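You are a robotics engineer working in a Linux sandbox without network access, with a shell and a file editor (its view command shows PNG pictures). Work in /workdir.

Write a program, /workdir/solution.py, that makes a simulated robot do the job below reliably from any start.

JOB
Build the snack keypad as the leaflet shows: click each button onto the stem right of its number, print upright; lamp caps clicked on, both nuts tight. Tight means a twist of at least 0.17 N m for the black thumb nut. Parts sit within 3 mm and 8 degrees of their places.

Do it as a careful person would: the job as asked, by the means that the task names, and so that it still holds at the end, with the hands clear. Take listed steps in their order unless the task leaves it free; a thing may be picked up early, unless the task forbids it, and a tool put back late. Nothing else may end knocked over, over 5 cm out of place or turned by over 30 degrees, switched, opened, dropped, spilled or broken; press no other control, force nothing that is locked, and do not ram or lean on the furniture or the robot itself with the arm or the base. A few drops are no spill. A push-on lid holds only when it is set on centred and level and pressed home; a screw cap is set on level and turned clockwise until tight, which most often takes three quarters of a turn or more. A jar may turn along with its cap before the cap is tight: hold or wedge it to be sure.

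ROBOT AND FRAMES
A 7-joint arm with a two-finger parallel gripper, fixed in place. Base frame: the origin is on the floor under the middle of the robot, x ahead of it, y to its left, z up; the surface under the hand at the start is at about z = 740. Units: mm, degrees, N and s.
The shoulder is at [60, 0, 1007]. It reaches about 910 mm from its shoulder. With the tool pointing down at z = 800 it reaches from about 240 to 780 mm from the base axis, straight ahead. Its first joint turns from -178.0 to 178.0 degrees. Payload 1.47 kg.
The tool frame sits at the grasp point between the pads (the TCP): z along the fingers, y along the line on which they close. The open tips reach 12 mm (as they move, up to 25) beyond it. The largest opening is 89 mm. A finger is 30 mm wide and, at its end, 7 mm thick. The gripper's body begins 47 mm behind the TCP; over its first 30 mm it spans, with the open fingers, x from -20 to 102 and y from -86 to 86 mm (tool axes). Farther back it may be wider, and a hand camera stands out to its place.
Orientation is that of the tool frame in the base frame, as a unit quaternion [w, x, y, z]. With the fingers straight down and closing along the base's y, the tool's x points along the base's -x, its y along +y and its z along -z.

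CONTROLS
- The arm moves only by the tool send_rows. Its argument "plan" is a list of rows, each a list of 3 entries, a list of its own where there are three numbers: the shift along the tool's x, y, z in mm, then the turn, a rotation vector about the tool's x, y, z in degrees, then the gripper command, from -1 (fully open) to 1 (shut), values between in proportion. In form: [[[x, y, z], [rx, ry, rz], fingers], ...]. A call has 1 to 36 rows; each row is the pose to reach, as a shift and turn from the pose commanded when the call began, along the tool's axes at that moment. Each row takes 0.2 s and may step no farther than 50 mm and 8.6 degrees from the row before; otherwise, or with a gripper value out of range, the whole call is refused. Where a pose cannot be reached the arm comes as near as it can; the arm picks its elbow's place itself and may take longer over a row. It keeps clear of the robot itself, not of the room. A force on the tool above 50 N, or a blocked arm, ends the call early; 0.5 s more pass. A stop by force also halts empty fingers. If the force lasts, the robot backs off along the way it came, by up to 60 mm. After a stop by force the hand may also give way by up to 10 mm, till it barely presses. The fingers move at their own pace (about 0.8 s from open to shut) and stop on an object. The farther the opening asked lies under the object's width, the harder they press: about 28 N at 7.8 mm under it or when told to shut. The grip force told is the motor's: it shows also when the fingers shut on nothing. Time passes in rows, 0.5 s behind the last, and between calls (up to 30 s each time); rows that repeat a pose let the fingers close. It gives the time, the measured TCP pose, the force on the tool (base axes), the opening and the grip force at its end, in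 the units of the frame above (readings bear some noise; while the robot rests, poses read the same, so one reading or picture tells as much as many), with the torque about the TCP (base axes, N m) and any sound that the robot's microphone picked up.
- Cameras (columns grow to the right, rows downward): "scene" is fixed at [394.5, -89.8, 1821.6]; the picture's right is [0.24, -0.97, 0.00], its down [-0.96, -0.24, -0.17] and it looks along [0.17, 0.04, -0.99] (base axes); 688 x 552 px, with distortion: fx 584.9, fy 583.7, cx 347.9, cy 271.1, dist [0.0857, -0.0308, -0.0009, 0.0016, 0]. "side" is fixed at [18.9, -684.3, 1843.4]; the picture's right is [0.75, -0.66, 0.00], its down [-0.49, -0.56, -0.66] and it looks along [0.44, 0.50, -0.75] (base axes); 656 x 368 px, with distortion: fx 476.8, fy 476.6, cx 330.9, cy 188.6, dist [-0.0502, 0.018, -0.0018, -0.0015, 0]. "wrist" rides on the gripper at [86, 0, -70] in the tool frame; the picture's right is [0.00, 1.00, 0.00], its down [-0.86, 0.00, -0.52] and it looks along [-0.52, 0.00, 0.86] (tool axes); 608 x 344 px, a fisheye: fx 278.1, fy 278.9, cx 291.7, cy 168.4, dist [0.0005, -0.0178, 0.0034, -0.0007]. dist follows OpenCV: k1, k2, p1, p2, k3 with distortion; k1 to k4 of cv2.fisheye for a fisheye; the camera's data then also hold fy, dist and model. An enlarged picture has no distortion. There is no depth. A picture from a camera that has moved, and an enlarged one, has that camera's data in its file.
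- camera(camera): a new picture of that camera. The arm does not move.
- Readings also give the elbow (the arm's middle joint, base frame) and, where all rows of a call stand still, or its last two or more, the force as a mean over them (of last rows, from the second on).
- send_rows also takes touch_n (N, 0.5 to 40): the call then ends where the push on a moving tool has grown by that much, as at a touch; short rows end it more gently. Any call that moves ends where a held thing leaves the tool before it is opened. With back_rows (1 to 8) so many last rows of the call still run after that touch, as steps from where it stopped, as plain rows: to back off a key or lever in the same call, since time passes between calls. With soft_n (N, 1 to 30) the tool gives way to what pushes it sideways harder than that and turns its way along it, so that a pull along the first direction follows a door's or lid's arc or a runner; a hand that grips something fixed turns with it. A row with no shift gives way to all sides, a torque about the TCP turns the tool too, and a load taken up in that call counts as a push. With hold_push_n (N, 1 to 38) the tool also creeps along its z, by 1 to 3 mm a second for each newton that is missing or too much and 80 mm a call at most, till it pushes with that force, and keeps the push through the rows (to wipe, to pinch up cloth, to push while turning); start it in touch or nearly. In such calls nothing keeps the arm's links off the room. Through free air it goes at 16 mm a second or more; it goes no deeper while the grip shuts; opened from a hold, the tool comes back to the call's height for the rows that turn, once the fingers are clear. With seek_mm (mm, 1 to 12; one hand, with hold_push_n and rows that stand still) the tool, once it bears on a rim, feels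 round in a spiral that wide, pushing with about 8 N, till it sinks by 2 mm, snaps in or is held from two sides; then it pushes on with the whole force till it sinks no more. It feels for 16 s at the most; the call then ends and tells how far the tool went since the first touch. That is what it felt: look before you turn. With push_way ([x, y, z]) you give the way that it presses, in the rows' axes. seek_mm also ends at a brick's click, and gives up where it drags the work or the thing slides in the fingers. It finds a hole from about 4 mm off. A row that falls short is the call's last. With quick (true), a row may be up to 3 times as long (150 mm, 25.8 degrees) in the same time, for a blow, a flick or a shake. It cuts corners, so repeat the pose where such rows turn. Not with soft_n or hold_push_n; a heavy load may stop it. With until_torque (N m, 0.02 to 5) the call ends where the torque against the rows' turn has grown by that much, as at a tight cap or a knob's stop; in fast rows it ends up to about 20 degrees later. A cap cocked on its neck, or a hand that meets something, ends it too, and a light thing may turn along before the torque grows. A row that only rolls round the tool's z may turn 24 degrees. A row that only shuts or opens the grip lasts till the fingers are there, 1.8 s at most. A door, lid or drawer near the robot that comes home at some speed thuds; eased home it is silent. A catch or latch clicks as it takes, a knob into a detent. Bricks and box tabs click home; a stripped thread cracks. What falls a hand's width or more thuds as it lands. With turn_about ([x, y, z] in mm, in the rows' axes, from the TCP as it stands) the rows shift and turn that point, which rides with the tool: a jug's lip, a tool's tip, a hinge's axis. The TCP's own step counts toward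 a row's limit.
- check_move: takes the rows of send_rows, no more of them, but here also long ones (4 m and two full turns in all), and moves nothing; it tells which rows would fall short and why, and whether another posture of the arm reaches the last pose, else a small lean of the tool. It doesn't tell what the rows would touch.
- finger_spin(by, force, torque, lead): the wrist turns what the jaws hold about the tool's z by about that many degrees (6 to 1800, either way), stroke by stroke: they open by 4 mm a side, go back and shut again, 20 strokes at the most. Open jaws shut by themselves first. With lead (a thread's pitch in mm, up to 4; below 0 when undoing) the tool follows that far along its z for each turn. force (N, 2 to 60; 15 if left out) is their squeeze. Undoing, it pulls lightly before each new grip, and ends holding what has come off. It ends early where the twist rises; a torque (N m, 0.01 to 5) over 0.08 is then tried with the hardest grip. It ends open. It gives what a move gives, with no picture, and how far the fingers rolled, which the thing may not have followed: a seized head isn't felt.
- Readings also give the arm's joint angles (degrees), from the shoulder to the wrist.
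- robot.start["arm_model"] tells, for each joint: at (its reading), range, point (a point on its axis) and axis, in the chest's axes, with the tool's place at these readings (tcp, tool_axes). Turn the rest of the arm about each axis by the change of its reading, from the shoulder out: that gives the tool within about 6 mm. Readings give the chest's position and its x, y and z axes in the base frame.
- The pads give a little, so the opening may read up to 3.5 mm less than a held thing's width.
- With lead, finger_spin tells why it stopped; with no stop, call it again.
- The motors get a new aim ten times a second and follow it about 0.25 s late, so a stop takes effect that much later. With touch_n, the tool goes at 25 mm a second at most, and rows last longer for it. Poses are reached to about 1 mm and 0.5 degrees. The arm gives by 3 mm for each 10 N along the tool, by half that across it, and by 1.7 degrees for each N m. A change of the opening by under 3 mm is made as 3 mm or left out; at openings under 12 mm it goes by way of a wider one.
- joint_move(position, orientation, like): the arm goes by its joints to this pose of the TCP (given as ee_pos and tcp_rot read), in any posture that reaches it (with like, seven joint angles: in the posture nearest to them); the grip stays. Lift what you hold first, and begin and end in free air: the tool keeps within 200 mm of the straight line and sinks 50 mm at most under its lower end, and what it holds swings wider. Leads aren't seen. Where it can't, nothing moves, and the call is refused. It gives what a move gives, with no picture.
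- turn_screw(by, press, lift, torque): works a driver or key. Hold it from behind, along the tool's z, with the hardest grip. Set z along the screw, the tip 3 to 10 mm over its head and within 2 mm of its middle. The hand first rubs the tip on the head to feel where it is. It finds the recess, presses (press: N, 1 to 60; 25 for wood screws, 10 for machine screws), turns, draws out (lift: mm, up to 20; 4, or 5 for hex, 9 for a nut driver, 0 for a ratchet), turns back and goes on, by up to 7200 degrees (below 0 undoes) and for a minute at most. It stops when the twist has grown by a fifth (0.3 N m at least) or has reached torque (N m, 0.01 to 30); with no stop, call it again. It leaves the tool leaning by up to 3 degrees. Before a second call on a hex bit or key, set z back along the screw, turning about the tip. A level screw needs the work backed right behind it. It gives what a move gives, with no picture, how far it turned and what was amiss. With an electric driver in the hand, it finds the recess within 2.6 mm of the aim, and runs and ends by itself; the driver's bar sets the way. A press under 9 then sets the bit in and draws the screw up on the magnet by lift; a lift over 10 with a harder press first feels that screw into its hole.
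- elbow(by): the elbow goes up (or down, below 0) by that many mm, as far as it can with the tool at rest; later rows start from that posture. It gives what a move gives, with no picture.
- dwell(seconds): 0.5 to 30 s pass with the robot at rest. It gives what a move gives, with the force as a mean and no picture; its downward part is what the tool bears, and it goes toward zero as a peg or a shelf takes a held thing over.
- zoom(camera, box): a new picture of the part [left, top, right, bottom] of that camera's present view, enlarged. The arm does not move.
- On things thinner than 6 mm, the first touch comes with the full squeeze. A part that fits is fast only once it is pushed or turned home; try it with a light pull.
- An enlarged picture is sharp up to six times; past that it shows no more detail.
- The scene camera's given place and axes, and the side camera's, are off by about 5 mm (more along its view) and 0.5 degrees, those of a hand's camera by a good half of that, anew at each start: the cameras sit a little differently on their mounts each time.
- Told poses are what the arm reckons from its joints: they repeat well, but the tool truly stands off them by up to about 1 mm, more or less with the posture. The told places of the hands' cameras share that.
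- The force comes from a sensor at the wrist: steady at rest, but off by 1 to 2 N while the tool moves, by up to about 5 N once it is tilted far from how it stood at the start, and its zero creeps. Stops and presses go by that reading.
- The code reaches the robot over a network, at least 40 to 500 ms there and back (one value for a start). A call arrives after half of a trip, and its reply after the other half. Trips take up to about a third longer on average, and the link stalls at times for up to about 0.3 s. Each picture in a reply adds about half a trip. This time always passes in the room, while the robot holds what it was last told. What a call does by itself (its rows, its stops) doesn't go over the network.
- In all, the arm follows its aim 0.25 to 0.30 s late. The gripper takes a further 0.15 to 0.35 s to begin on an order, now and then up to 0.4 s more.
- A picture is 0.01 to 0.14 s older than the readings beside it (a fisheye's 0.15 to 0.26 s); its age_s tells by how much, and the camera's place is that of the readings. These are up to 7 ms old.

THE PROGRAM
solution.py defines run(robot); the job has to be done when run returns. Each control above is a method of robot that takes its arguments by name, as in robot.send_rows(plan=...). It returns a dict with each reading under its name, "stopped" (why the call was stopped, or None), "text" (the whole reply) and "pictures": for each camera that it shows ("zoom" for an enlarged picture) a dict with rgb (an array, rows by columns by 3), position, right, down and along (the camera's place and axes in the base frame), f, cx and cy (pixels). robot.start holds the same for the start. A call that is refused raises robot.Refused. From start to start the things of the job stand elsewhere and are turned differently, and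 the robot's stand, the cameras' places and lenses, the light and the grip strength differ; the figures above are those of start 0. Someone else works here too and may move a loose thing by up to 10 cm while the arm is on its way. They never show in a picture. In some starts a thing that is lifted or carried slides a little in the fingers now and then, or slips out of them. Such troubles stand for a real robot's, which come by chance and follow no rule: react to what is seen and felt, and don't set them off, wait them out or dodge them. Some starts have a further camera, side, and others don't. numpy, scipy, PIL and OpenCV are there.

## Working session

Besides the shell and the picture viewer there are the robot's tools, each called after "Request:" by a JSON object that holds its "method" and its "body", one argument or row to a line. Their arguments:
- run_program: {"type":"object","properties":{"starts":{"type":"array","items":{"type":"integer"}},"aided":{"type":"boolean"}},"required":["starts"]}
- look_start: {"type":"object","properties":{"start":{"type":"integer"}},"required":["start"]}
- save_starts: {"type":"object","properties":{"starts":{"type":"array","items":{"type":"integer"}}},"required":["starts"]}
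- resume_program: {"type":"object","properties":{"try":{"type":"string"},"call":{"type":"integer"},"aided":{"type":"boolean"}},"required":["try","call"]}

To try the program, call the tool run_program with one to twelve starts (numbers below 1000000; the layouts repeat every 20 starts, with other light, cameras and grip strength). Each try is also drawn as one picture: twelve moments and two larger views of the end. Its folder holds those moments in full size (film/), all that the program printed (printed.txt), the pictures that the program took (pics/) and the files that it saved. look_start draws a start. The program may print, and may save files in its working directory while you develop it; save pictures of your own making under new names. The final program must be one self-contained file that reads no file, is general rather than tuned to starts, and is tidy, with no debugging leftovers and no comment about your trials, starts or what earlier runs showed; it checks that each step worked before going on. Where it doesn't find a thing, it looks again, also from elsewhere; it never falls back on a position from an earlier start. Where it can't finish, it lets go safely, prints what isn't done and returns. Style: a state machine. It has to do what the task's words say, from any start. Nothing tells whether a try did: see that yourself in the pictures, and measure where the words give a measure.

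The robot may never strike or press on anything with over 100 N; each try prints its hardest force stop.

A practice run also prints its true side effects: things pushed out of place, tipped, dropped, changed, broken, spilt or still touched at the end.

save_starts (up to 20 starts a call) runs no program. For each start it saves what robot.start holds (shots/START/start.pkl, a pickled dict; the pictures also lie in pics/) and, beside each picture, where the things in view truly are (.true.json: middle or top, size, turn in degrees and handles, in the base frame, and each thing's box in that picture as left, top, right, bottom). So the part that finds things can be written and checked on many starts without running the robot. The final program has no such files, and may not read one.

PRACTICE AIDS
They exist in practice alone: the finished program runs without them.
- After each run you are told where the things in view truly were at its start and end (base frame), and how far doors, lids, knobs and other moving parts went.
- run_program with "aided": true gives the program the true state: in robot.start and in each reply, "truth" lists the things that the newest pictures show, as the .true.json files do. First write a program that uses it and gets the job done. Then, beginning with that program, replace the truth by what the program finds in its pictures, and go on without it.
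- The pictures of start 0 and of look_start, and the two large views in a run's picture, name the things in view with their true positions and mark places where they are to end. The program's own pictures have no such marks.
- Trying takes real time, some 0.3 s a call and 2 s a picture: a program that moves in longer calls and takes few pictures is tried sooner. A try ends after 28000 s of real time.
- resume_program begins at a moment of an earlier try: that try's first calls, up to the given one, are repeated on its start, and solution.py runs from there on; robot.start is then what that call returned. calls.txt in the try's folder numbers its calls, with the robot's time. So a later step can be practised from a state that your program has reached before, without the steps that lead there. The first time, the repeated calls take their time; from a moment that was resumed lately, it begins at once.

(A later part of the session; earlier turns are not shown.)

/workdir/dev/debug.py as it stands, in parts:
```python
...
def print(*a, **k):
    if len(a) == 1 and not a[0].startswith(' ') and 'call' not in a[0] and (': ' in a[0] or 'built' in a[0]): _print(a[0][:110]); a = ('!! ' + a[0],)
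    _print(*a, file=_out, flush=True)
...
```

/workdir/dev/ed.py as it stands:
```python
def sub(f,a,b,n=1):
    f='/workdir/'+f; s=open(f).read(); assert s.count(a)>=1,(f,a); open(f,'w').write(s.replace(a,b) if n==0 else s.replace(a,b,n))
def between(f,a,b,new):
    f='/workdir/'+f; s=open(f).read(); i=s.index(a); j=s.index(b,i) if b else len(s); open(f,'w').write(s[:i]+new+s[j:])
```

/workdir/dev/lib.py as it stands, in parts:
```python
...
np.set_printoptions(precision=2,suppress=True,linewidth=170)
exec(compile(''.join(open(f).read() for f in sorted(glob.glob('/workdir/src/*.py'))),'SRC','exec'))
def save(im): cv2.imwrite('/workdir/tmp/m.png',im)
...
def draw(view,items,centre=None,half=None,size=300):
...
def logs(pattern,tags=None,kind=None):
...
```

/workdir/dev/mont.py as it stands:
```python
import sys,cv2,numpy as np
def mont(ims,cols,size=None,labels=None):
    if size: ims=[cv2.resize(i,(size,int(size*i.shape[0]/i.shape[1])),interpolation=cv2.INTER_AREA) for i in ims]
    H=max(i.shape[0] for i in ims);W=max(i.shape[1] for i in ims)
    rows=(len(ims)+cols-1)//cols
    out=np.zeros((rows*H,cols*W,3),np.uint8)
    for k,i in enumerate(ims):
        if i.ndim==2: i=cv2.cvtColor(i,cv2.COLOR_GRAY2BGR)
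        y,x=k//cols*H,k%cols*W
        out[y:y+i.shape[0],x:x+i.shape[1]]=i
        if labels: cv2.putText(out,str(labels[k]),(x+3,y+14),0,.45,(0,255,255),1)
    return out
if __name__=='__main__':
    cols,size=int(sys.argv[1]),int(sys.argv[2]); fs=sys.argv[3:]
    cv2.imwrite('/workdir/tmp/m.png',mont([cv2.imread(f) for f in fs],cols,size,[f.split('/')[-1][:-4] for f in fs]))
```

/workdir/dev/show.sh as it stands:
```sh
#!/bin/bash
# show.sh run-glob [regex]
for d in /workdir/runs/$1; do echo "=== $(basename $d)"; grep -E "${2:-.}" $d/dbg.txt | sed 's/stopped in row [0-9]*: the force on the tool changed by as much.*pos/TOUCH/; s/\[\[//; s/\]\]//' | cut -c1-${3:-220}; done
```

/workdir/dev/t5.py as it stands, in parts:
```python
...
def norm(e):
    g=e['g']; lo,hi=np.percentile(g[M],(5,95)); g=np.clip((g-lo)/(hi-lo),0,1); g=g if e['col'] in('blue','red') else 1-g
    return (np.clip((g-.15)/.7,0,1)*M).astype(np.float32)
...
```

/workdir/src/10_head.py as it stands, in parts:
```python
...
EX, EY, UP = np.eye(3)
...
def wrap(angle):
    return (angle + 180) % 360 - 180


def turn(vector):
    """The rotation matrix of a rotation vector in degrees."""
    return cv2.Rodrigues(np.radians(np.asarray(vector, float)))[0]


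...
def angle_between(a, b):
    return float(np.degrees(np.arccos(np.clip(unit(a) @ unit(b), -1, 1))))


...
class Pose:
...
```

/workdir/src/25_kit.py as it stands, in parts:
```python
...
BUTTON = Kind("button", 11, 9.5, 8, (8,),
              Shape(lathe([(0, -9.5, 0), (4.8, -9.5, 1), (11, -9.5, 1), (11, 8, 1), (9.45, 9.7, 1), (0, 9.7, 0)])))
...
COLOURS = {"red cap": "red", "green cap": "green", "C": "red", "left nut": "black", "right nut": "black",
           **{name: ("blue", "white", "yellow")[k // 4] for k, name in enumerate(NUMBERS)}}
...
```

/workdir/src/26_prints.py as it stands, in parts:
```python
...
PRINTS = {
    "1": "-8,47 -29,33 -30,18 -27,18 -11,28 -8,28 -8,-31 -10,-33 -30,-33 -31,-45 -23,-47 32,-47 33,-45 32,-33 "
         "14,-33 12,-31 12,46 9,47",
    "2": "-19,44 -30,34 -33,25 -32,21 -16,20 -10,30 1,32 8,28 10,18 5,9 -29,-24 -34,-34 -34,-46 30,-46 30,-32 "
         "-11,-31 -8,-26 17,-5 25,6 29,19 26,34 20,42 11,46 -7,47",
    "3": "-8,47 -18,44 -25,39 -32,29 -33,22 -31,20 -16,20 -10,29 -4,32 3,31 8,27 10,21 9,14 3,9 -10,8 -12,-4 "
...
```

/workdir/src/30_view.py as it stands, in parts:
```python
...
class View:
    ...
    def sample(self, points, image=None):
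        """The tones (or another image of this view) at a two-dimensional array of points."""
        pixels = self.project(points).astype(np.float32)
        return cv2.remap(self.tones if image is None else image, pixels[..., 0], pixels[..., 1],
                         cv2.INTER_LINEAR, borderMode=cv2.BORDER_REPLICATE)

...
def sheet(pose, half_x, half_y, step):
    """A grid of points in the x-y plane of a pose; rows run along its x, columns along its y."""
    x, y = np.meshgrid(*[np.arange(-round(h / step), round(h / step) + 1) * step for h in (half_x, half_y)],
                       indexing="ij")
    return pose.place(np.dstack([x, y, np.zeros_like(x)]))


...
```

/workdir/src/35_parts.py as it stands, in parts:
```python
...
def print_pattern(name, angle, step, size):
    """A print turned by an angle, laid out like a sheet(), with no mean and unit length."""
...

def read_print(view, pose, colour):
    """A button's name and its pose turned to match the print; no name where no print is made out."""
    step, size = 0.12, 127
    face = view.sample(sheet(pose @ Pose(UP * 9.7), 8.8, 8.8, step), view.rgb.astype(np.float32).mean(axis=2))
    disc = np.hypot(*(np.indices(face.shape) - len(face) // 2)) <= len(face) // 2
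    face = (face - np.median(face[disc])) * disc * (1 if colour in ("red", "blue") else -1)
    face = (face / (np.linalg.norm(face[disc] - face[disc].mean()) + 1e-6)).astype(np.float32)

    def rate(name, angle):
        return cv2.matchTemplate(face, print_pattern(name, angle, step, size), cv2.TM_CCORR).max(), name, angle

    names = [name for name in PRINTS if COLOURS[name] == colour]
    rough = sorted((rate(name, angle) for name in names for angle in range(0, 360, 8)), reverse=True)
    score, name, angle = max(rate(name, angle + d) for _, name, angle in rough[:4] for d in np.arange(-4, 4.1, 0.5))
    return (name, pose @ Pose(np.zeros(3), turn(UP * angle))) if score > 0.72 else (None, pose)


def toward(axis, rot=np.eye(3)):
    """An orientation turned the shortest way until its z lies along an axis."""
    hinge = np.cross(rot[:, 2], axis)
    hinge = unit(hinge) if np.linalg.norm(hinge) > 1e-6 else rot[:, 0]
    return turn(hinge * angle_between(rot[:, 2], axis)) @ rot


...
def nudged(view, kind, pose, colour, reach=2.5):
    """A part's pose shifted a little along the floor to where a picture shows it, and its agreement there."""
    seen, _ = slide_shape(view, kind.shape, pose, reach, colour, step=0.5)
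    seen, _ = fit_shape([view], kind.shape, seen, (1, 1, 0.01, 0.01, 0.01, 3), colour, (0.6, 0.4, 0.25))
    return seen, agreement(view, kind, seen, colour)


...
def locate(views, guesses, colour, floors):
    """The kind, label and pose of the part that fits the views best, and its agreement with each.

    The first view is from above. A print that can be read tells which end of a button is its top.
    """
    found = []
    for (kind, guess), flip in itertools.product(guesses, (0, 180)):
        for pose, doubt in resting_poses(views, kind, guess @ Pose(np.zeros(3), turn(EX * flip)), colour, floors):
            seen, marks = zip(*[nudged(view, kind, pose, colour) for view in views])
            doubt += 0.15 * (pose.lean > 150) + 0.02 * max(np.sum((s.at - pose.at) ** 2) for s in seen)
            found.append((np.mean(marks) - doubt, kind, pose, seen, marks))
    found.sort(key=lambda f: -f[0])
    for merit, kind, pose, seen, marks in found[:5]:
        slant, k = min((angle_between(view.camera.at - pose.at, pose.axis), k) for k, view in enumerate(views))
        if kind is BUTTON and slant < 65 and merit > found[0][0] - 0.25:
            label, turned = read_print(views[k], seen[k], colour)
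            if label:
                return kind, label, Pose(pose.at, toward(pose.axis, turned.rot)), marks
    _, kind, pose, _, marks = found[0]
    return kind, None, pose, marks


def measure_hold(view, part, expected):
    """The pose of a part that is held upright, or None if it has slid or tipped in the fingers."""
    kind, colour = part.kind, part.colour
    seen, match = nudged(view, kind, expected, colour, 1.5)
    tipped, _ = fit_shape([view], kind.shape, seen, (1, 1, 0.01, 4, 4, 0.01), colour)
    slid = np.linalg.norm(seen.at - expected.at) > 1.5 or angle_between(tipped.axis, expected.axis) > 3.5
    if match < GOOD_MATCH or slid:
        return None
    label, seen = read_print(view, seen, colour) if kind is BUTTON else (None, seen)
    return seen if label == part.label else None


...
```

Request:
{"method": "run_program", "body": {
  "starts": [121,125,128,132]
}}

```text
start 121: the program ran to its end; ended at 1619 s after 1132 calls; force stops 0; side effects: none; picture: runs/019_start121/film.png
truly, at the start (base frame, mm): face plate middle [755.0, 315.0, 772.0], turned -90.0 degrees; number button middle [729.0, -194.0, 757.0], turned -115.0 degrees; number button middle [763.0, -294.0, 757.0], turned 83.0 degrees; number button middle [620.0, -195.0, 757.0], turned -93.0 degrees; number button middle [622.0, -304.0, 757.0], turned -105.0 degrees; number button middle [551.0, -241.0, 751.0], turned 85.0 degrees; number button middle [681.0, -113.0, 757.0], turned 156.0 degrees; number button middle [676.0, -246.0, 757.0], turned -99.0 degrees; number button middle [678.0, -300.0, 757.0], turned -108.0 degrees; number button middle [593.0, -71.0, 757.0], turned 69.0 degrees; number button middle [730.0, -251.0, 757.0], turned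 -93.0 degrees; number button middle [678.0, -199.0, 757.0], turned -75.0 degrees; number button middle [761.0, -113.0, 757.0], turned 175.0 degrees; cancel button middle [587.0, 293.0, 757.0], turned -125.0 degrees; red lamp cap middle [587.0, 205.0, 755.0], turned 32.0 degrees; green lamp cap middle [611.0, 105.0, 755.0], turned -145.0 degrees
truly, at the end (base frame, mm): face plate middle [755.0, 315.0, 772.0], turned -90.0 degrees; number button middle [730.0, 87.0, 784.0], turned -91.0 degrees; number button middle [730.0, 49.0, 784.0], turned -90.0 degrees; number button middle [730.0, 11.0, 784.0], turned -89.0 degrees; number button middle [730.0, -27.0, 784.0], turned -90.0 degrees; number button middle [694.0, 87.0, 784.0], turned -89.0 degrees; number button middle [694.0, 49.0, 784.0], turned -90.0 degrees; number button middle [694.0, 11.0, 784.0], turned -91.0 degrees; number button middle [694.0, -27.0, 784.0], turned -89.0 degrees; number button middle [525.0, -50.0, 749.0], turned -97.0 degrees; number button middle [730.0, -251.0, 757.0], turned -93.0 degrees; number button middle [678.0, -199.0, 757.0], turned -75.0 degrees; number button middle [761.0, -113.0, 757.0], turned 175.0 degrees; cancel button middle [765.0, -27.0, 784.0], turned -90.0 degrees; red lamp cap middle [765.0, 96.0, 784.0], turned 105.0 degrees; green lamp cap middle [765.0, 66.0, 784.0], turned -155.0 degrees
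5: a part is no longer where it was
9: it could not be brought to its seat
END ['9'] calls 1132 cpu 115 t 1618.5

start 125: the program ran to its end; ended at 742 s after 425 calls; force stops 0; side effects: none; picture: runs/019_start125/film.png
truly, at the start (base frame, mm): face plate middle [655.0, 215.0, 772.0], turned -90.0 degrees; number button middle [629.0, -294.0, 757.0], turned -115.0 degrees; number button middle [628.0, -445.0, 757.0], turned -84.0 degrees; number button middle [464.0, -286.0, 753.0], turned 23.0 degrees; number button middle [359.0, -392.0, 749.0], turned 43.0 degrees; number button middle [452.0, -363.0, 751.0], turned -86.0 degrees; number button middle [577.0, -245.0, 757.0], turned -75.0 degrees; number button middle [576.0, -346.0, 757.0], turned -99.0 degrees; number button middle [578.0, -400.0, 757.0], turned -108.0 degrees; number button middle [377.0, -144.0, 749.0], turned 23.0 degrees; number button middle [625.0, -362.0, 757.0], turned 138.0 degrees; number button middle [578.0, -299.0, 757.0], turned -75.0 degrees; number button middle [660.0, -249.0, 757.0], turned 14.0 degrees; cancel button middle [528.0, 82.0, 757.0], turned 28.0 degrees; red lamp cap middle [412.0, 44.0, 747.0], turned 178.0 degrees; green lamp cap middle [404.0, 119.0, 747.0], turned -136.0 degrees
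truly, at the end (base frame, mm): face plate middle [655.0, 215.0, 772.0], turned -90.0 degrees; number button middle [630.0, -13.0, 784.0], turned -91.0 degrees; number button middle [630.0, -51.0, 784.0], turned -90.0 degrees; number button middle [630.0, -89.0, 784.0], turned -89.0 degrees; number button middle [630.0, -127.0, 784.0], turned -89.0 degrees; number button middle [452.0, -363.0, 751.0], turned -86.0 degrees; number button middle [577.0, -245.0, 757.0], turned -75.0 degrees; number button middle [576.0, -346.0, 757.0], turned -99.0 degrees; number button middle [535.0, -448.0, 757.0], turned -105.0 degrees; number button middle [377.0, -144.0, 749.0], turned 23.0 degrees; number button middle [625.0, -362.0, 757.0], turned 138.0 degrees; number button middle [578.0, -299.0, 757.0], turned -75.0 degrees; number button middle [660.0, -249.0, 757.0], turned 14.0 degrees; cancel button middle [665.0, -127.0, 784.0], turned -89.0 degrees; red lamp cap middle [665.0, -4.0, 784.0], turned 110.0 degrees; green lamp cap middle [665.0, -34.0, 784.0], turned 19.0 degrees
5: a part is no longer where it was
5: a part is no longer where it was
5: a part is no longer where it was
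5: a part is no longer where it was
5: a part is no longer where it was
5: a part is no longer where it was
5: a part is no longer where it was
5: a part is no longer where it was
5: a part is no longer where it was
5: a part is no longer where it was
END ['5'] calls 425 cpu 56 t 742.1

start 128: the program ran to its end; ended at 89 s after 48 calls; force stops 0; side effects: none; picture: runs/019_start128/film.png
truly, at the start (base frame, mm): face plate middle [655.0, 365.0, 772.0], turned -90.0 degrees; number button middle [631.0, -153.0, 757.0], turned 58.0 degrees; number button middle [651.0, -288.0, 757.0], turned -115.0 degrees; number button middle [520.0, -145.0, 757.0], turned -93.0 degrees; number button middle [430.0, -262.0, 749.0], turned -87.0 degrees; number button middle [488.0, -195.0, 757.0], turned 159.0 degrees; number button middle [577.0, -95.0, 757.0], turned -75.0 degrees; number button middle [576.0, -196.0, 757.0], turned -99.0 degrees; number button middle [580.0, -272.0, 757.0], turned -162.0 degrees; number button middle [511.0, -68.0, 757.0], turned 77.0 degrees; number button middle [657.0, -208.0, 757.0], turned 39.0 degrees; number button middle [578.0, -149.0, 757.0], turned -75.0 degrees; number button middle [706.0, -79.0, 757.0], turned 62.0 degrees; cancel button middle [544.0, 235.0, 757.0], turned 157.0 degrees; red lamp cap middle [458.0, 165.0, 747.0], turned -169.0 degrees; green lamp cap middle [555.0, 364.0, 755.0], turned 32.0 degrees
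truly, at the end (base frame, mm): face plate middle [655.0, 365.0, 772.0], turned -90.0 degrees; number button middle [631.0, -153.0, 757.0], turned 58.0 degrees; number button middle [651.0, -288.0, 757.0], turned -115.0 degrees; number button middle [520.0, -145.0, 757.0], turned -93.0 degrees; number button middle [430.0, -262.0, 749.0], turned -87.0 degrees; number button middle [488.0, -195.0, 757.0], turned 159.0 degrees; number button middle [577.0, -95.0, 757.0], turned -75.0 degrees; number button middle [576.0, -196.0, 757.0], turned -99.0 degrees; number button middle [580.0, -272.0, 757.0], turned -162.0 degrees; number button middle [511.0, -68.0, 757.0], turned 77.0 degrees; number button middle [657.0, -208.0, 757.0], turned 39.0 degrees; number button middle [578.0, -149.0, 757.0], turned -75.0 degrees; number button middle [706.0, -79.0, 757.0], turned 62.0 degrees; cancel button middle [544.0, 235.0, 757.0], turned 157.0 degrees; red lamp cap middle [456.0, 170.0, 748.0], turned -167.0 degrees; green lamp cap middle [555.0, 364.0, 755.0], turned 32.0 degrees
red cap: there is no free spot to set it down
red cap: there is no free spot to set it down
red cap: there is no free spot to set it down
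red cap: there is no free spot to set it down
red cap: there is no free spot to set it down
red cap: there is no free spot to set it down
red cap: there is no free spot to set it down
red cap: there is no free spot to set it down
red cap: there is no free spot to set it down
red cap: there is no free spot to set it down
END ['red cap'] calls 48 cpu 12 t 88.6

start 132: the program ran to its end; ended at 1484 s after 885 calls; force stops 0; side effects: none; picture: runs/019_start132/film.png
truly, at the start (base frame, mm): face plate middle [655.0, 215.0, 772.0], turned -90.0 degrees; number button middle [629.0, -294.0, 757.0], turned -115.0 degrees; number button middle [633.0, -404.0, 757.0], turned -90.0 degrees; number button middle [324.0, -241.0, 749.0], turned -148.0 degrees; number button middle [522.0, -388.0, 757.0], turned -163.0 degrees; number button middle [410.0, -251.0, 749.0], turned -33.0 degrees; number button middle [577.0, -245.0, 757.0], turned -75.0 degrees; number button middle [576.0, -346.0, 757.0], turned -99.0 degrees; number button middle [586.0, -389.0, 757.0], turned 37.0 degrees; number button middle [420.0, -179.0, 749.0], turned -125.0 degrees; number button middle [630.0, -351.0, 757.0], turned -93.0 degrees; number button middle [578.0, -299.0, 757.0], turned -75.0 degrees; number button middle [653.0, -218.0, 757.0], turned -166.0 degrees; cancel button middle [510.0, 76.0, 757.0], turned 58.0 degrees; red lamp cap middle [403.0, -22.0, 747.0], turned -39.0 degrees; green lamp cap middle [434.0, 154.0, 747.0], turned 23.0 degrees
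truly, at the end (base frame, mm): face plate middle [655.0, 215.0, 772.0], turned -90.0 degrees; number button middle [630.0, -13.0, 784.0], turned -88.0 degrees; number button middle [630.0, -51.0, 784.0], turned -89.0 degrees; number button middle [630.0, -89.0, 784.0], turned -90.0 degrees; number button middle [630.0, -127.0, 784.0], turned -90.0 degrees; number button middle [426.0, -250.0, 749.0], turned -124.0 degrees; number button middle [577.0, -245.0, 757.0], turned -75.0 degrees; number button middle [576.0, -346.0, 757.0], turned -99.0 degrees; number button middle [586.0, -389.0, 757.0], turned 37.0 degrees; number button middle [420.0, -179.0, 749.0], turned -125.0 degrees; number button middle [630.0, -351.0, 757.0], turned -93.0 degrees; number button middle [578.0, -299.0, 757.0], turned -75.0 degrees; number button middle [653.0, -218.0, 757.0], turned -166.0 degrees; cancel button middle [665.0, -127.0, 784.0], turned -89.0 degrees; red lamp cap middle [665.0, -4.0, 784.0], turned 81.0 degrees; green lamp cap middle [665.0, -34.0, 784.0], turned 17.0 degrees
5: a move was stopped: stopped in row 6: the held thing left the tool; the commanded pose is now the measured 
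5: it could not be brought to its seat
END ['5'] calls 885 cpu 152 t 1483.8
```

```bash
cd /workdir; dev/show.sh '019*' 'hold |!!|REPORT|press_on|pull_off' 110 | awk '{printf "%s%s", $0, (/REPORT|===|!!/ ? "\n" : " ")}' | sed 's/  */ /g; s/array//g' | cut -c1-330
```

```text
=== 019_start121
 hold OK [ 0.2 -0.7 -0. ] tip 0.4 m 0.65 dyaw -0.1 REPORT (([-0.08, -0.42, -0.49]), 0.7429593666877808, None, 2.3782506474390175e-05)
 hold OK [-0.15 -1.26 -0. ] tip 2.0 m 0.53 dyaw -0.0 REPORT (([-0.24, -0.3 , 0.18]), 0.5870355861363468, None, 2.781555824071802e-05)
 hold OK [ 0.43 -0.04 -0. ] tip 0.8 m 0.79 dyaw 1.6 REPORT (([ 0.3 , -0.27, 0.53]), 0.8999623029580147, 'C', 1.4998346476039615)
 hold OK [ 0. -0.58 -0. ] tip 0.7 m 0.80 dyaw 0.3 REPORT (([ 0.05, -0.46, -0.16]), 0.9814861439293908, '1', -1.999878816001484)
 hold OK [ 0.46 -0.37 -0. ] tip 0.6 m 0.76 dyaw -1.0 REPORT (([ 0.3 , -0.41, 0.09]), 0.9727654506249207, '2', -0.0007928251660302976)
 hold OK [-0.3 -0.44 -0. ] tip 0.6 m 0.79 dyaw -1.1 REPORT (([-0.38, -0.23, 0.01]), 1.0043755743322402, '3', 1.4998952345355576)
 hold OK [-1.07 0.07 -0. ] tip 0.8 m 0.82 dyaw -2.0 REPORT (([-0.38, -0.37, 0.01]), 1.0236107377059271, '4', 0.0004817395755765119)
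!! 5: a part is no longer where it was
 hold BAD [ 0.18 -0.62 -0. ] tip 0.5 m 0.67 None hold BAD [-0.28 -0.5 -0. ] tip 0.5 m 0.75 None hold BAD [-0.22 -0.61 -0. ] tip 0.5 m 0.70 None hold BAD [-0.05 -0.56 -0. ] tip 0.5 m 0.70 None hold BAD [-0.17 -0.47 -0. ] tip 0.7 m 0.72 None hold BAD [ 0.79 -0.51 -0. ] tip 0.5 m 0.69 None hold BAD [ 2.27 -0.2 -0. ] tip 2.0 m 0.43 
 hold BAD [-0.35 -0.84 -0. ] tip 0.8 m 0.74 None hold OK [-0.22 -0.78 -0. ] tip 0.5 m 0.70 dyaw 0.9 REPORT (([ 0.29, -0.33, 0.43]), 0.9639804048749712, '6', -0.00033158480428596704)
 hold BAD [-0.66 0.08 -0. ] tip 0.5 m 0.73 None hold OK [-0.7 -0.01 -0. ] tip 0.6 m 0.75 dyaw 0.9 REPORT (([-0.35, -0.41, 0.2 ]), 0.7969623027331574, '7', -1.499092335478423)
 hold BAD [-1.95 0.77 0. ] tip 0.5 m 0.71 None hold OK [-0.21 -0.33 -0. ] tip 0.5 m 0.73 dyaw -0.6 REPORT (([-0.09, -0.26, 0.09]), 0.7433749957041074, '8', 0.0007654393680809335)
 hold BAD [ 0.64 -0.43 -0. ] tip 0.6 m 0.80 None hold BAD [-0.06 -0.45 -0. ] tip 0.5 m 0.84 None hold BAD [ 0.04 -0.45 -0. ] tip 0.6 m 0.79 None hold BAD [-0.17 -0.51 -0. ] tip 0.6 m 0.81 None hold BAD [-0.3 -0.35 -0. ] tip 0.5 m 0.87 None hold BAD [-0.44 -0.23 -0. ] tip 0.6 m 0.81 None hold BAD [ 0.38 -0.22 -0. ] tip 0.5 m 0.80
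=== 019_start125
 hold OK [-0.43 -0.23 -0. ] tip 0.9 m 0.69 dyaw 0.1 REPORT (([-0.16, 0.17, 0.35]), 0.7302161061207815, None, 1.6235633353289813e-05)
 hold OK [-0.41 0.1 -0. ] tip 0.7 m 0.59 dyaw 0.2 REPORT (([-0.21, -0.1 , 0.76]), 0.5510673164261343, None, -0.00010718728688630108)
 hold OK [-0.3 -0.62 -0. ] tip 0.7 m 0.86 dyaw -0.4 REPORT (([ 0.07, -0.12, -0.07]), 0.9238597897548443, 'C', 1.4998044576920222)
 hold OK [-0.34 -0.21 -0. ] tip 0.9 m 0.79 dyaw 1.0 REPORT (([-0.09, -0.11, -0.02]), 0.9820840900538541, '1', -1.9997669122467983)
 hold OK [-0.24 -0.04 -0. ] tip 0.5 m 0.80 dyaw 0.1 REPORT (([-0.23, 0.09, 0.62]), 0.9791688692866385, '2', -0.9993779174077986)
 hold OK [-0.12 0.43 -0. ] tip 0.7 m 0.84 dyaw -1.4 REPORT (([-0.25, 0.18, 0.25]), 0.9963495314475789, '3', 0.499835030762398)
 hold OK [-0.01 -0.34 -0. ] tip 0.8 m 0.83 dyaw 0.1 REPORT (([ 0.01, 0.13, -0.22]), 0.9786064315226201, '4', 0.0006959819467908801)
!! 5: a part is no longer where it was
!! 5: a part is no longer where it was
!! 5: a part is no longer where it was
!! 5: a part is no longer where it was
!! 5: a part is no longer where it was
!! 5: a part is no longer where it was
!! 5: a part is no longer where it was
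!! 5: a part is no longer where it was
!! 5: a part is no longer where it was
!! 5: a part is no longer where it was
=== 019_start128
!! red cap: there is no free spot to set it down
!! red cap: there is no free spot to set it down
!! red cap: there is no free spot to set it down
!! red cap: there is no free spot to set it down
!! red cap: there is no free spot to set it down
!! red cap: there is no free spot to set it down
!! red cap: there is no free spot to set it down
!! red cap: there is no free spot to set it down
!! red cap: there is no free spot to set it down
!! red cap: there is no free spot to set it down
=== 019_start132
 hold OK [-0.56 -0.48 -0. ] tip 0.5 m 0.68 dyaw 0.1 REPORT (([-0.11, 0.11, 0.17]), 0.7396681909490166, None, -1.8320391461656982e-06)
 hold OK [-0.65 -0.08 -0. ] tip 0.6 m 0.51 dyaw -0.1 REPORT (([-0.25, -0.16, 0.88]), 0.558775122787308, None, -5.717285037576403e-05)
 hold OK [ 0.01 -0.15 -0. ] tip 0.5 m 0.86 dyaw -0.7 REPORT (([-0.08, -0.23, 0.72]), 0.9141645264911366, 'C', 1.4998089644389836)
 hold OK [-0.73 -0.54 -0. ] tip 0.8 m 0.82 dyaw 8.0 REPORT (([-0.13, -0.32, 0.31]), 0.9910389142855341, '1', 2.5002756478421304)
 hold OK [-0.69 0.28 -0. ] tip 0.7 m 0.86 dyaw -0.2 REPORT (([-0.32, -0.05, 0.55]), 0.979346336824521, '2', -0.49970111302542364)
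 hold OK [-0.17 -1.14 -0. ] tip 0.6 m 0.83 dyaw -0.0 REPORT (([ 0.14, -0.1 , 0.45]), 0.9733488937050224, '3', -1.0008360346657241)
 hold OK [ 0.28 -0.24 -0. ] tip 0.5 m 0.86 dyaw 1.8 REPORT (([ 0.25, -0.38, 0.26]), 0.979186116077311, '4', -0.0006670786086431235)
 hold BAD [-0.37 -0.19 -0. ] tip 0.5 m 0.73 None hold BAD [-0.44 0.06 -0. ] tip 0.5 m 0.73 None hold BAD [-0.38 -0.32 -0. ] tip 0.6 m 0.70 None hold BAD [-0.08 -0.37 -0. ] tip 0.5 m 0.72 None hold BAD [-0.48 0.02 -0. ] tip 0.4 m 0.74 None hold BAD [ 0.08 -0.23 -0. ] tip 0.3 m 0.76 None hold BAD [-0.89 -0.19 0. ] tip 0.5 m 0.77 N
 hold BAD [-0.96 -0.45 -0. ] tip 0.4 m 0.73 None hold BAD [ 0.64 -0.32 -0. ] tip 0.4 m 0.71 None hold BAD [ 0.32 -0.12 -0. ] tip 0.5 m 0.70 None !! 5: it could not be brought to its seat
```

```bash
cd /workdir; tail -12 runs/019_start128/dbg.txt | cut -c1-200; grep -n "move red" -A4 runs/019_start128/dbg.txt | cut -c1-200; echo; tail -14 runs/019_start125/dbg.txt | cut -c1-200; echo; grep -A12 "^click \[\['C" runs/019_start121/dbg.txt | cut -c1-170;  grep -A12 "^click \[\['3" runs/019_start132/dbg.txt | cut -c1-170
```

```text
!! red cap: there is no free spot to set it down
recover [['red cap']] call 42 t=68
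set_down [['red cap']] call 43 t=70
!! red cap: there is no free spot to set it down
recover [['red cap']] call 43 t=70
set_down [['red cap']] call 44 t=72
!! red cap: there is no free spot to set it down
recover [['red cap']] call 44 t=72
set_down [['red cap']] call 45 t=74
!! red cap: there is no free spot to set it down
give_up [['red cap']] call 45 t=74
Not done: red cap, green cap, C, 1, 2, 3, 4, 5, 6, 7, 8, 9, 10, 11, 12, plate, left nut, right nut
11:   move red restage [451.8 164.1 766.3] lean180.0 yaw13 ax0 -> [420.8 158.5 766.3] lean180.0 yaw24 ax0 cpu 0.5
12-pick [['red cap']] call 29 t=43
13-   seen [ 0.27 -0.39 -0.  ] m 0.71
14-   held [ 5.4  0.  17.8] lean90.0 yaw0 ax90 w 19.1 q [ 24.   7.  -1. 138.   0.  36.  11.]
15-set_down [['red cap']] call 36 t=56

pick [['5']] call 406 t=706
   seen [ 0.24  0.47 -0.  ] m 0.83
!! 5: a part is no longer where it was
recover [['5']] call 410 t=714
examine [['5']] call 412 t=719
   locate white button 5 [ 451.7 -364.   751.3] lean90.0 yaw94 ax-176 [1.1  0.85 0.91]
   fit note_mat_edge mat [0.12 0.   0.  ] [-0.  0. -0.] score 0.47 None
plan [['5']] call 419 t=730
   move white restage [ 435.8 -365.   769.8] lean166.0 yaw-176 ax4 -> [ 415.7 -339.4  772.1] lean118.0 yaw28 ax28 cpu 0.8
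pick [['5']] call 419 t=730
   seen [ 0.19  0.41 -0.  ] m 0.82
!! 5: a part is no longer where it was
give_up [['5']] call 423 t=737
Not done: 5, 6, 7, 8, 9, 10, 11, 12, plate, left nut, right nut

click [['C']] call 141 t=226
     142 send_rows {'touch_n': 4} [764.7, -28.2, 827.7] F [0.0, -0.2, -0.1] T [0.04, 0.01, 0.01] w 21.7   
     143 send_rows {'touch_n': 4} [764.5, -27.3, 822.9] F [0.0, -0.1, -0.2] T [0.02, -0.01, 0.0] w 21.7   
     144 send_rows {'touch_n': 4} [764.7, -27.4, 820.2] F [0.0, -0.1, -0.1] T [0.01, 0.0, 0.0] w 21.7   
     145 send_rows {'touch_n': 2} [765.0, -27.5, 815.2] F [0.0, -0.2, -0.1] T [0.02, 0.0, 0.01] w 21.7 stopped in row 5: the force on the tool changed by as much as was a
     146 send_rows {'hold_push_n': 4, 'soft_n': 1.25} [764.9, -27.6, 812.2] F [-0.8, 0.1, 4.4] T [0.03, 0.0, 0.0] w 21.7   
     147 send_rows {'hold_push_n': 14, 'soft_n': 1.875} [764.6, -27.8, 811.3] F [-3.0, 0.1, 14.0] T [0.01, 0.12, 0.0] w 21.7  snap 
     148 send_rows {'hold_push_n': 2, 'soft_n': 1.125} [764.6, -27.8, 811.2] F [0.2, -0.8, 4.0] T [0.07, 0.08, 0.02] w 21.7   
     149 send_rows {} [764.7, -27.8, 811.3] F [0.0, -0.3, -0.1] T [0.04, 0.01, 0.0] w 26.4   
     150 send_rows {} [763.4, -27.1, 852.5] F [-0.1, -0.2, -0.3] T [0.03, 0.0, 0.0] w 26.4   
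verify [['C']] call 150 t=242
   fit verify button [-0.12 -0.01 -0.47] [-0.15  0.27  0.  ] score 0.72 agree 0.90
   REPORT (array([ 0.3 , -0.27,  0.53]), 0.8999623029580147, 'C', 1.4998346476039615)
click [['3']] call 204 t=348
     205 send_rows {'touch_n': 4} [630.1, -88.2, 824.5] F [0.0, 0.0, -0.1] T [-0.01, -0.01, 0.01] w 21.6   
     206 send_rows {'touch_n': 4} [630.5, -88.2, 819.8] F [-0.1, 0.4, 0.2] T [-0.07, -0.02, 0.01] w 21.6   
     207 send_rows {'touch_n': 4} [630.3, -88.3, 817.6] F [0.0, 0.2, 0.1] T [-0.03, -0.01, 0.01] w 21.6   
     208 send_rows {'touch_n': 2} [630.3, -88.8, 811.9] F [-0.1, 0.1, 0.2] T [-0.06, 0.0, 0.01] w 21.6 stopped in row 6: the force on the tool changed by as much as was a
     209 send_rows {'hold_push_n': 4, 'soft_n': 1.25} [630.2, -88.7, 808.2] F [-1.0, -0.3, 4.8] T [-0.06, -0.03, 0.0] w 21.6   
     210 send_rows {'hold_push_n': 14, 'soft_n': 1.875} [630.2, -88.8, 807.4] F [-3.4, -0.4, 14.8] T [-0.07, 0.08, 0.02] w 21.6  snap 
     211 send_rows {'hold_push_n': 2, 'soft_n': 1.125} [630.1, -88.8, 807.4] F [-1.0, 0.0, 4.8] T [-0.07, 0.06, 0.02] w 21.6   
     212 send_rows {} [630.1, -88.8, 807.4] F [-0.1, 0.5, -0.2] T [-0.09, -0.03, 0.0] w 26.5   
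     213 send_rows {} [629.4, -89.3, 849.3] F [0.1, 0.3, -0.1] T [-0.06, 0.01, 0.01] w 26.5   
verify [['3']] call 213 t=367
   fit verify button [ 0.14 -0.1   0.45] [-0.33  0.29 -0.  ] score 0.71 agree 0.97
   REPORT (array([ 0.14, -0.1 ,  0.45]), 0.9733488937050224, '3', -1.0008360346657241)
```

```bash
cd /workdir; cat > dev/t18.py <<'EOF'
import sys; sys.path.insert(0,'dev')
from lib import *
L=[e for e in logs('019*',['hold'],'button') if e['pose'] is None]
print(len(L))
ims=[]
for e in L[::5][:10]:
    im=draw(e['views'][0],[],e['guess'].at+UP*5,17,280); cv2.putText(im,e['step'],(3,15),0,.5,(0,0,255),1); ims.append(im)
save(mont(ims,5))
EOF
python3 dev/t18.py; grep -n -B8 -A14 "held thing left" runs/019_start132/dbg.txt | cut -c1-210 | head -40
```

```text
49
347-set_down [['5']] call 506 t=826
348-     511 send_rows {'touch_n': 1.5} [425.0, -269.0, 774.1] F [0.1, 0.0, 0.5] T [0.01, 0.0, 0.02] w 22.1 stopped in row 4: the force on the tool changed by as much as was asked; the commanded pos  
349-examine [['5']] call 513 t=839
350-   locate white button 5 [ 425.9 -268.7  750. ] lean0.0 yaw-30 ax-26 [0.94 0.92]
351-plan [['5']] call 518 t=844
352-   move white fits [ 425.9 -268.7  773.8] lean180.0 yaw-36 ax154 -> [594.4 -12.5 808.5] lean180.0 yaw-6 ax32 cpu 0.3
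353-pick [['5']] call 518 t=844
354-   seen [-0.33  0.02  0.  ] m 0.93
355:     525 send_rows {} [424.7, -269.1, 818.5] F [0.1, -0.1, 0.0] T [0.01, 0.02, 0.01] w 0.0 stopped in row 6: the held thing left the tool; the commanded pose is now the measured one  
356:!! 5: a move was stopped: stopped in row 6: the held thing left the tool; the commanded pose is now the measured one
357-recover [['5']] call 525 t=854
358-search [['5']] call 527 t=859
359-   parts [('yellow', 421, -179), ('yellow', 580, -300), ('yellow', 655, -218), ('yellow', 632, -352), ('white', 586, -388), ('black', 728, -221), ('white', 576, -346), ('white', 577, -245), ('black', 452, 2
360-examine [['5']] call 532 t=862
361-   locate white button None [686.4 217.1 759.5] lean90.0 yaw0 ax-90 [0.19 0.19 0.11]
362-examine [['5']] call 539 t=875
363-   locate white button None [590.7 213.3 759.5] lean90.0 yaw1 ax-89 [0.28 0.12 0.29]
364-examine [['5']] call 546 t=890
365-   locate white button None [590.8 175.9 759.5] lean90.0 yaw0 ax90 [0.28 0.13 0.29]
366-examine [['5']] call 553 t=903
367-   locate white button None [634.3 110.7 759.5] lean90.0 yaw178 ax0 [0.23 0.07 0.2 ]
368-examine [['5']] call 560 t=915
369-   locate white button None [689.4 180.5 776.5] lean90.0 yaw28 ax118 [0.19 0.19 0.15]
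370-examine [['5']] call 567 t=928
```

View /workdir/tmp/m.png

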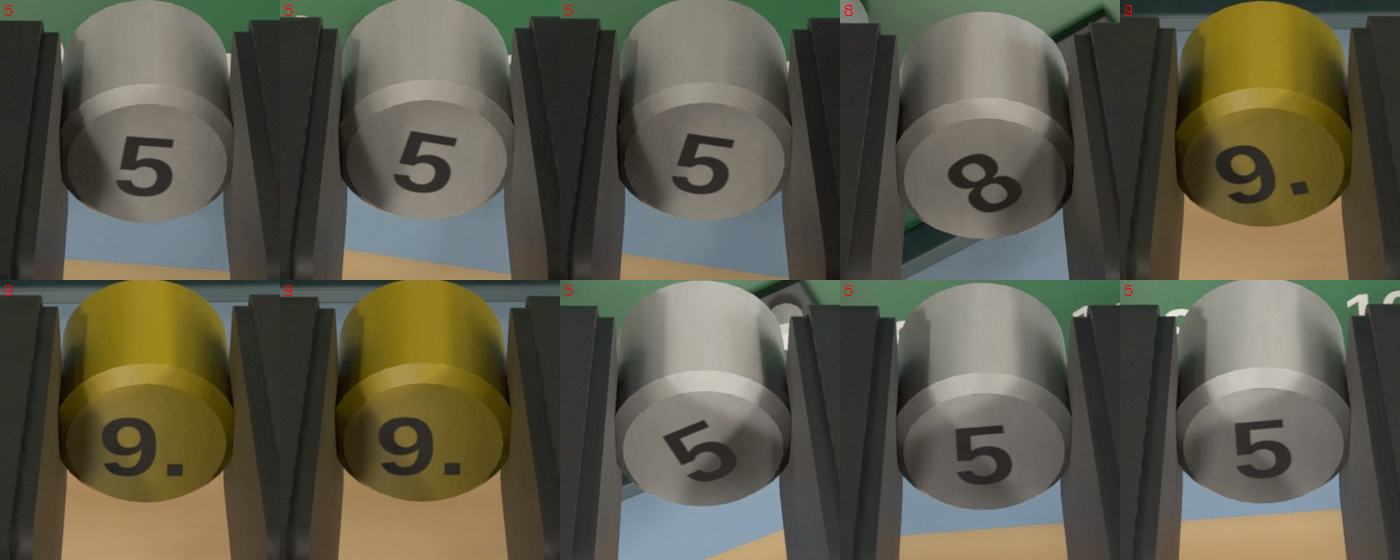

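```bash
cd /workdir; python3 - <<'EOF'
import sys; sys.path.insert(0,'dev')
from ed import *
between('src/35_parts.py','def read_print(','def toward(','''def read_print(view, pose, names, most_turn=180):
    """Which of some names a button bears, and its pose turned to match; no name where none is made out."""
    step, size = 0.12, 127
    face = view.sample(sheet(pose @ Pose(UP * 9.7), 8.8, 8.8, step))[..., 0]
    strokes = cv2.MORPH_TOPHAT if COLOURS[names[0]] in ("red", "blue") else cv2.MORPH_BLACKHAT
    face = cv2.morphologyEx(face, strokes, cv2.getStructuringElement(cv2.MORPH_ELLIPSE, (29, 29)))
    disc = np.hypot(*(np.indices(face.shape) - len(face) // 2)) <= len(face) // 2 - 4
    face = (face - np.median(face[disc])) * disc
    face = (face / (np.linalg.norm(face[disc] - face[disc].mean()) + 1e-6)).astype(np.float32)

    def rate(name, angle):
        return cv2.matchTemplate(face, print_pattern(name, angle, step, size), cv2.TM_CCORR).max(), name, angle

    rough = sorted((rate(name, angle) for name in names for angle in range(-most_turn, most_turn, 8)), reverse=True)
    score, name, angle = max(rate(name, angle + d) for _, name, angle in rough[:4] for d in np.arange(-4, 4.1, 0.5))
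    return (name, pose @ Pose(np.zeros(3), turn(UP * angle))) if score > 0.72 else (None, pose)


''')
sub('src/35_parts.py','read_print(views[k], seen[k], colour)','read_print(views[k], seen[k], [name for name in PRINTS if COLOURS[name] == colour])')
sub('src/35_parts.py','read_print(view, seen, colour) if','read_print(view, seen, [part.label], 40) if')
sub('src/80_job.py','read_print(view, seen, colour) if','read_print(view, seen, [self.name], 40) if')
EOF
cat > dev/t19.py <<'EOF'
import sys; sys.path.insert(0,'dev')
from lib import *
import inspect
src=''.join(open(f).read() for f in sorted(glob.glob('/workdir/src/*.py')))
i=src.index('def read_print('); j=src.index('def toward(')
exec(src[i:j].replace('def read_print','def rp').replace('    return (name, pose','    second=max([r for r in rough if r[1]!=name or abs(wrap(r[2]-angle))>30]+[(0,None,0)]); second=max(rate(second[1],second[2]+d) for d in range(-4,5)) if second[1] else second\n    return score,name,angle,second\n    return (name, pose'))
from collections import defaultdict
for tag,pat in (('locate','01[89]*'),('hold','019*'),('verify','019*')):
    R=defaultdict(list)
    for e in logs(pat,[tag],'button'):
        lab=e['label'] if tag=='locate' else e['step']; p=e['pose'] or e['guess']
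        if tag=='locate' and (lab is None or min(np.atleast_1d(e['match']))<.4): continue
        if tag=='verify': p=Pose(p.at,e['guess'].rot)
        v=min(e['views'],key=lambda v:angle_between(v.camera.at-p.at,p.axis)); p=nudged(v,BUTTON,p,e['colour'])[0]
        s,n,a,sec=rp(v,p,[k for k in PRINTS if COLOURS[k]==e['colour']])
        R[lab].append((s,s-sec[0],abs(wrap(a)),n==lab,p.lean>45))
    print(tag,' '.join(f"{k}:n{len(r)} s{min(x[0] for x in r):.2f} mg{min(x[1] for x in r):.2f} a{max(x[2] for x in r):.0f}{'' if all(x[3] for x in r) else ' WRONG'} |" for k,r in sorted(R.items())))
EOF
python3 dev/t19.py
```

```text
locate 1:n9 s0.96 mg0.22 a0 | 10:n6 s0.93 mg0.22 a0 | 11:n6 s0.94 mg0.22 a0 | 12:n6 s0.93 mg0.19 a0 | 2:n11 s0.96 mg0.21 a1 | 3:n9 s0.95 mg0.20 a1 | 4:n9 s0.96 mg0.27 a2 | 5:n50 s0.94 mg0.18 a2 | 6:n10 s0.93 mg0.28 a0 | 7:n10 s0.95 mg0.29 a0 | 8:n10 s0.92 mg0.05 a2 | 9:n25 s0.93 mg0.32 a2 | C:n10 s0.95 mg0.16 a2 |
hold 1:n3 s0.95 mg0.19 a1 | 2:n3 s0.93 mg0.18 a1 | 3:n3 s0.94 mg0.19 a2 | 4:n3 s0.93 mg0.21 a0 | 5:n29 s0.89 mg0.15 a12 | 6:n2 s0.94 mg0.20 a0 | 7:n2 s0.96 mg0.30 a0 | 8:n2 s0.92 mg0.06 a1 | 9:n18 s0.94 mg0.30 a14 | C:n3 s0.93 mg0.13 a2 |
verify 1:n3 s0.96 mg0.21 a2 | 2:n3 s0.96 mg0.21 a1 | 3:n3 s0.96 mg0.20 a2 | 4:n3 s0.95 mg0.27 a0 | 5:n1 s0.96 mg0.19 a1 | 6:n1 s0.94 mg0.29 a0 | 7:n1 s0.97 mg0.33 a2 | 8:n1 s0.93 mg0.06 a1 | C:n3 s0.96 mg0.17 a2 |
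```

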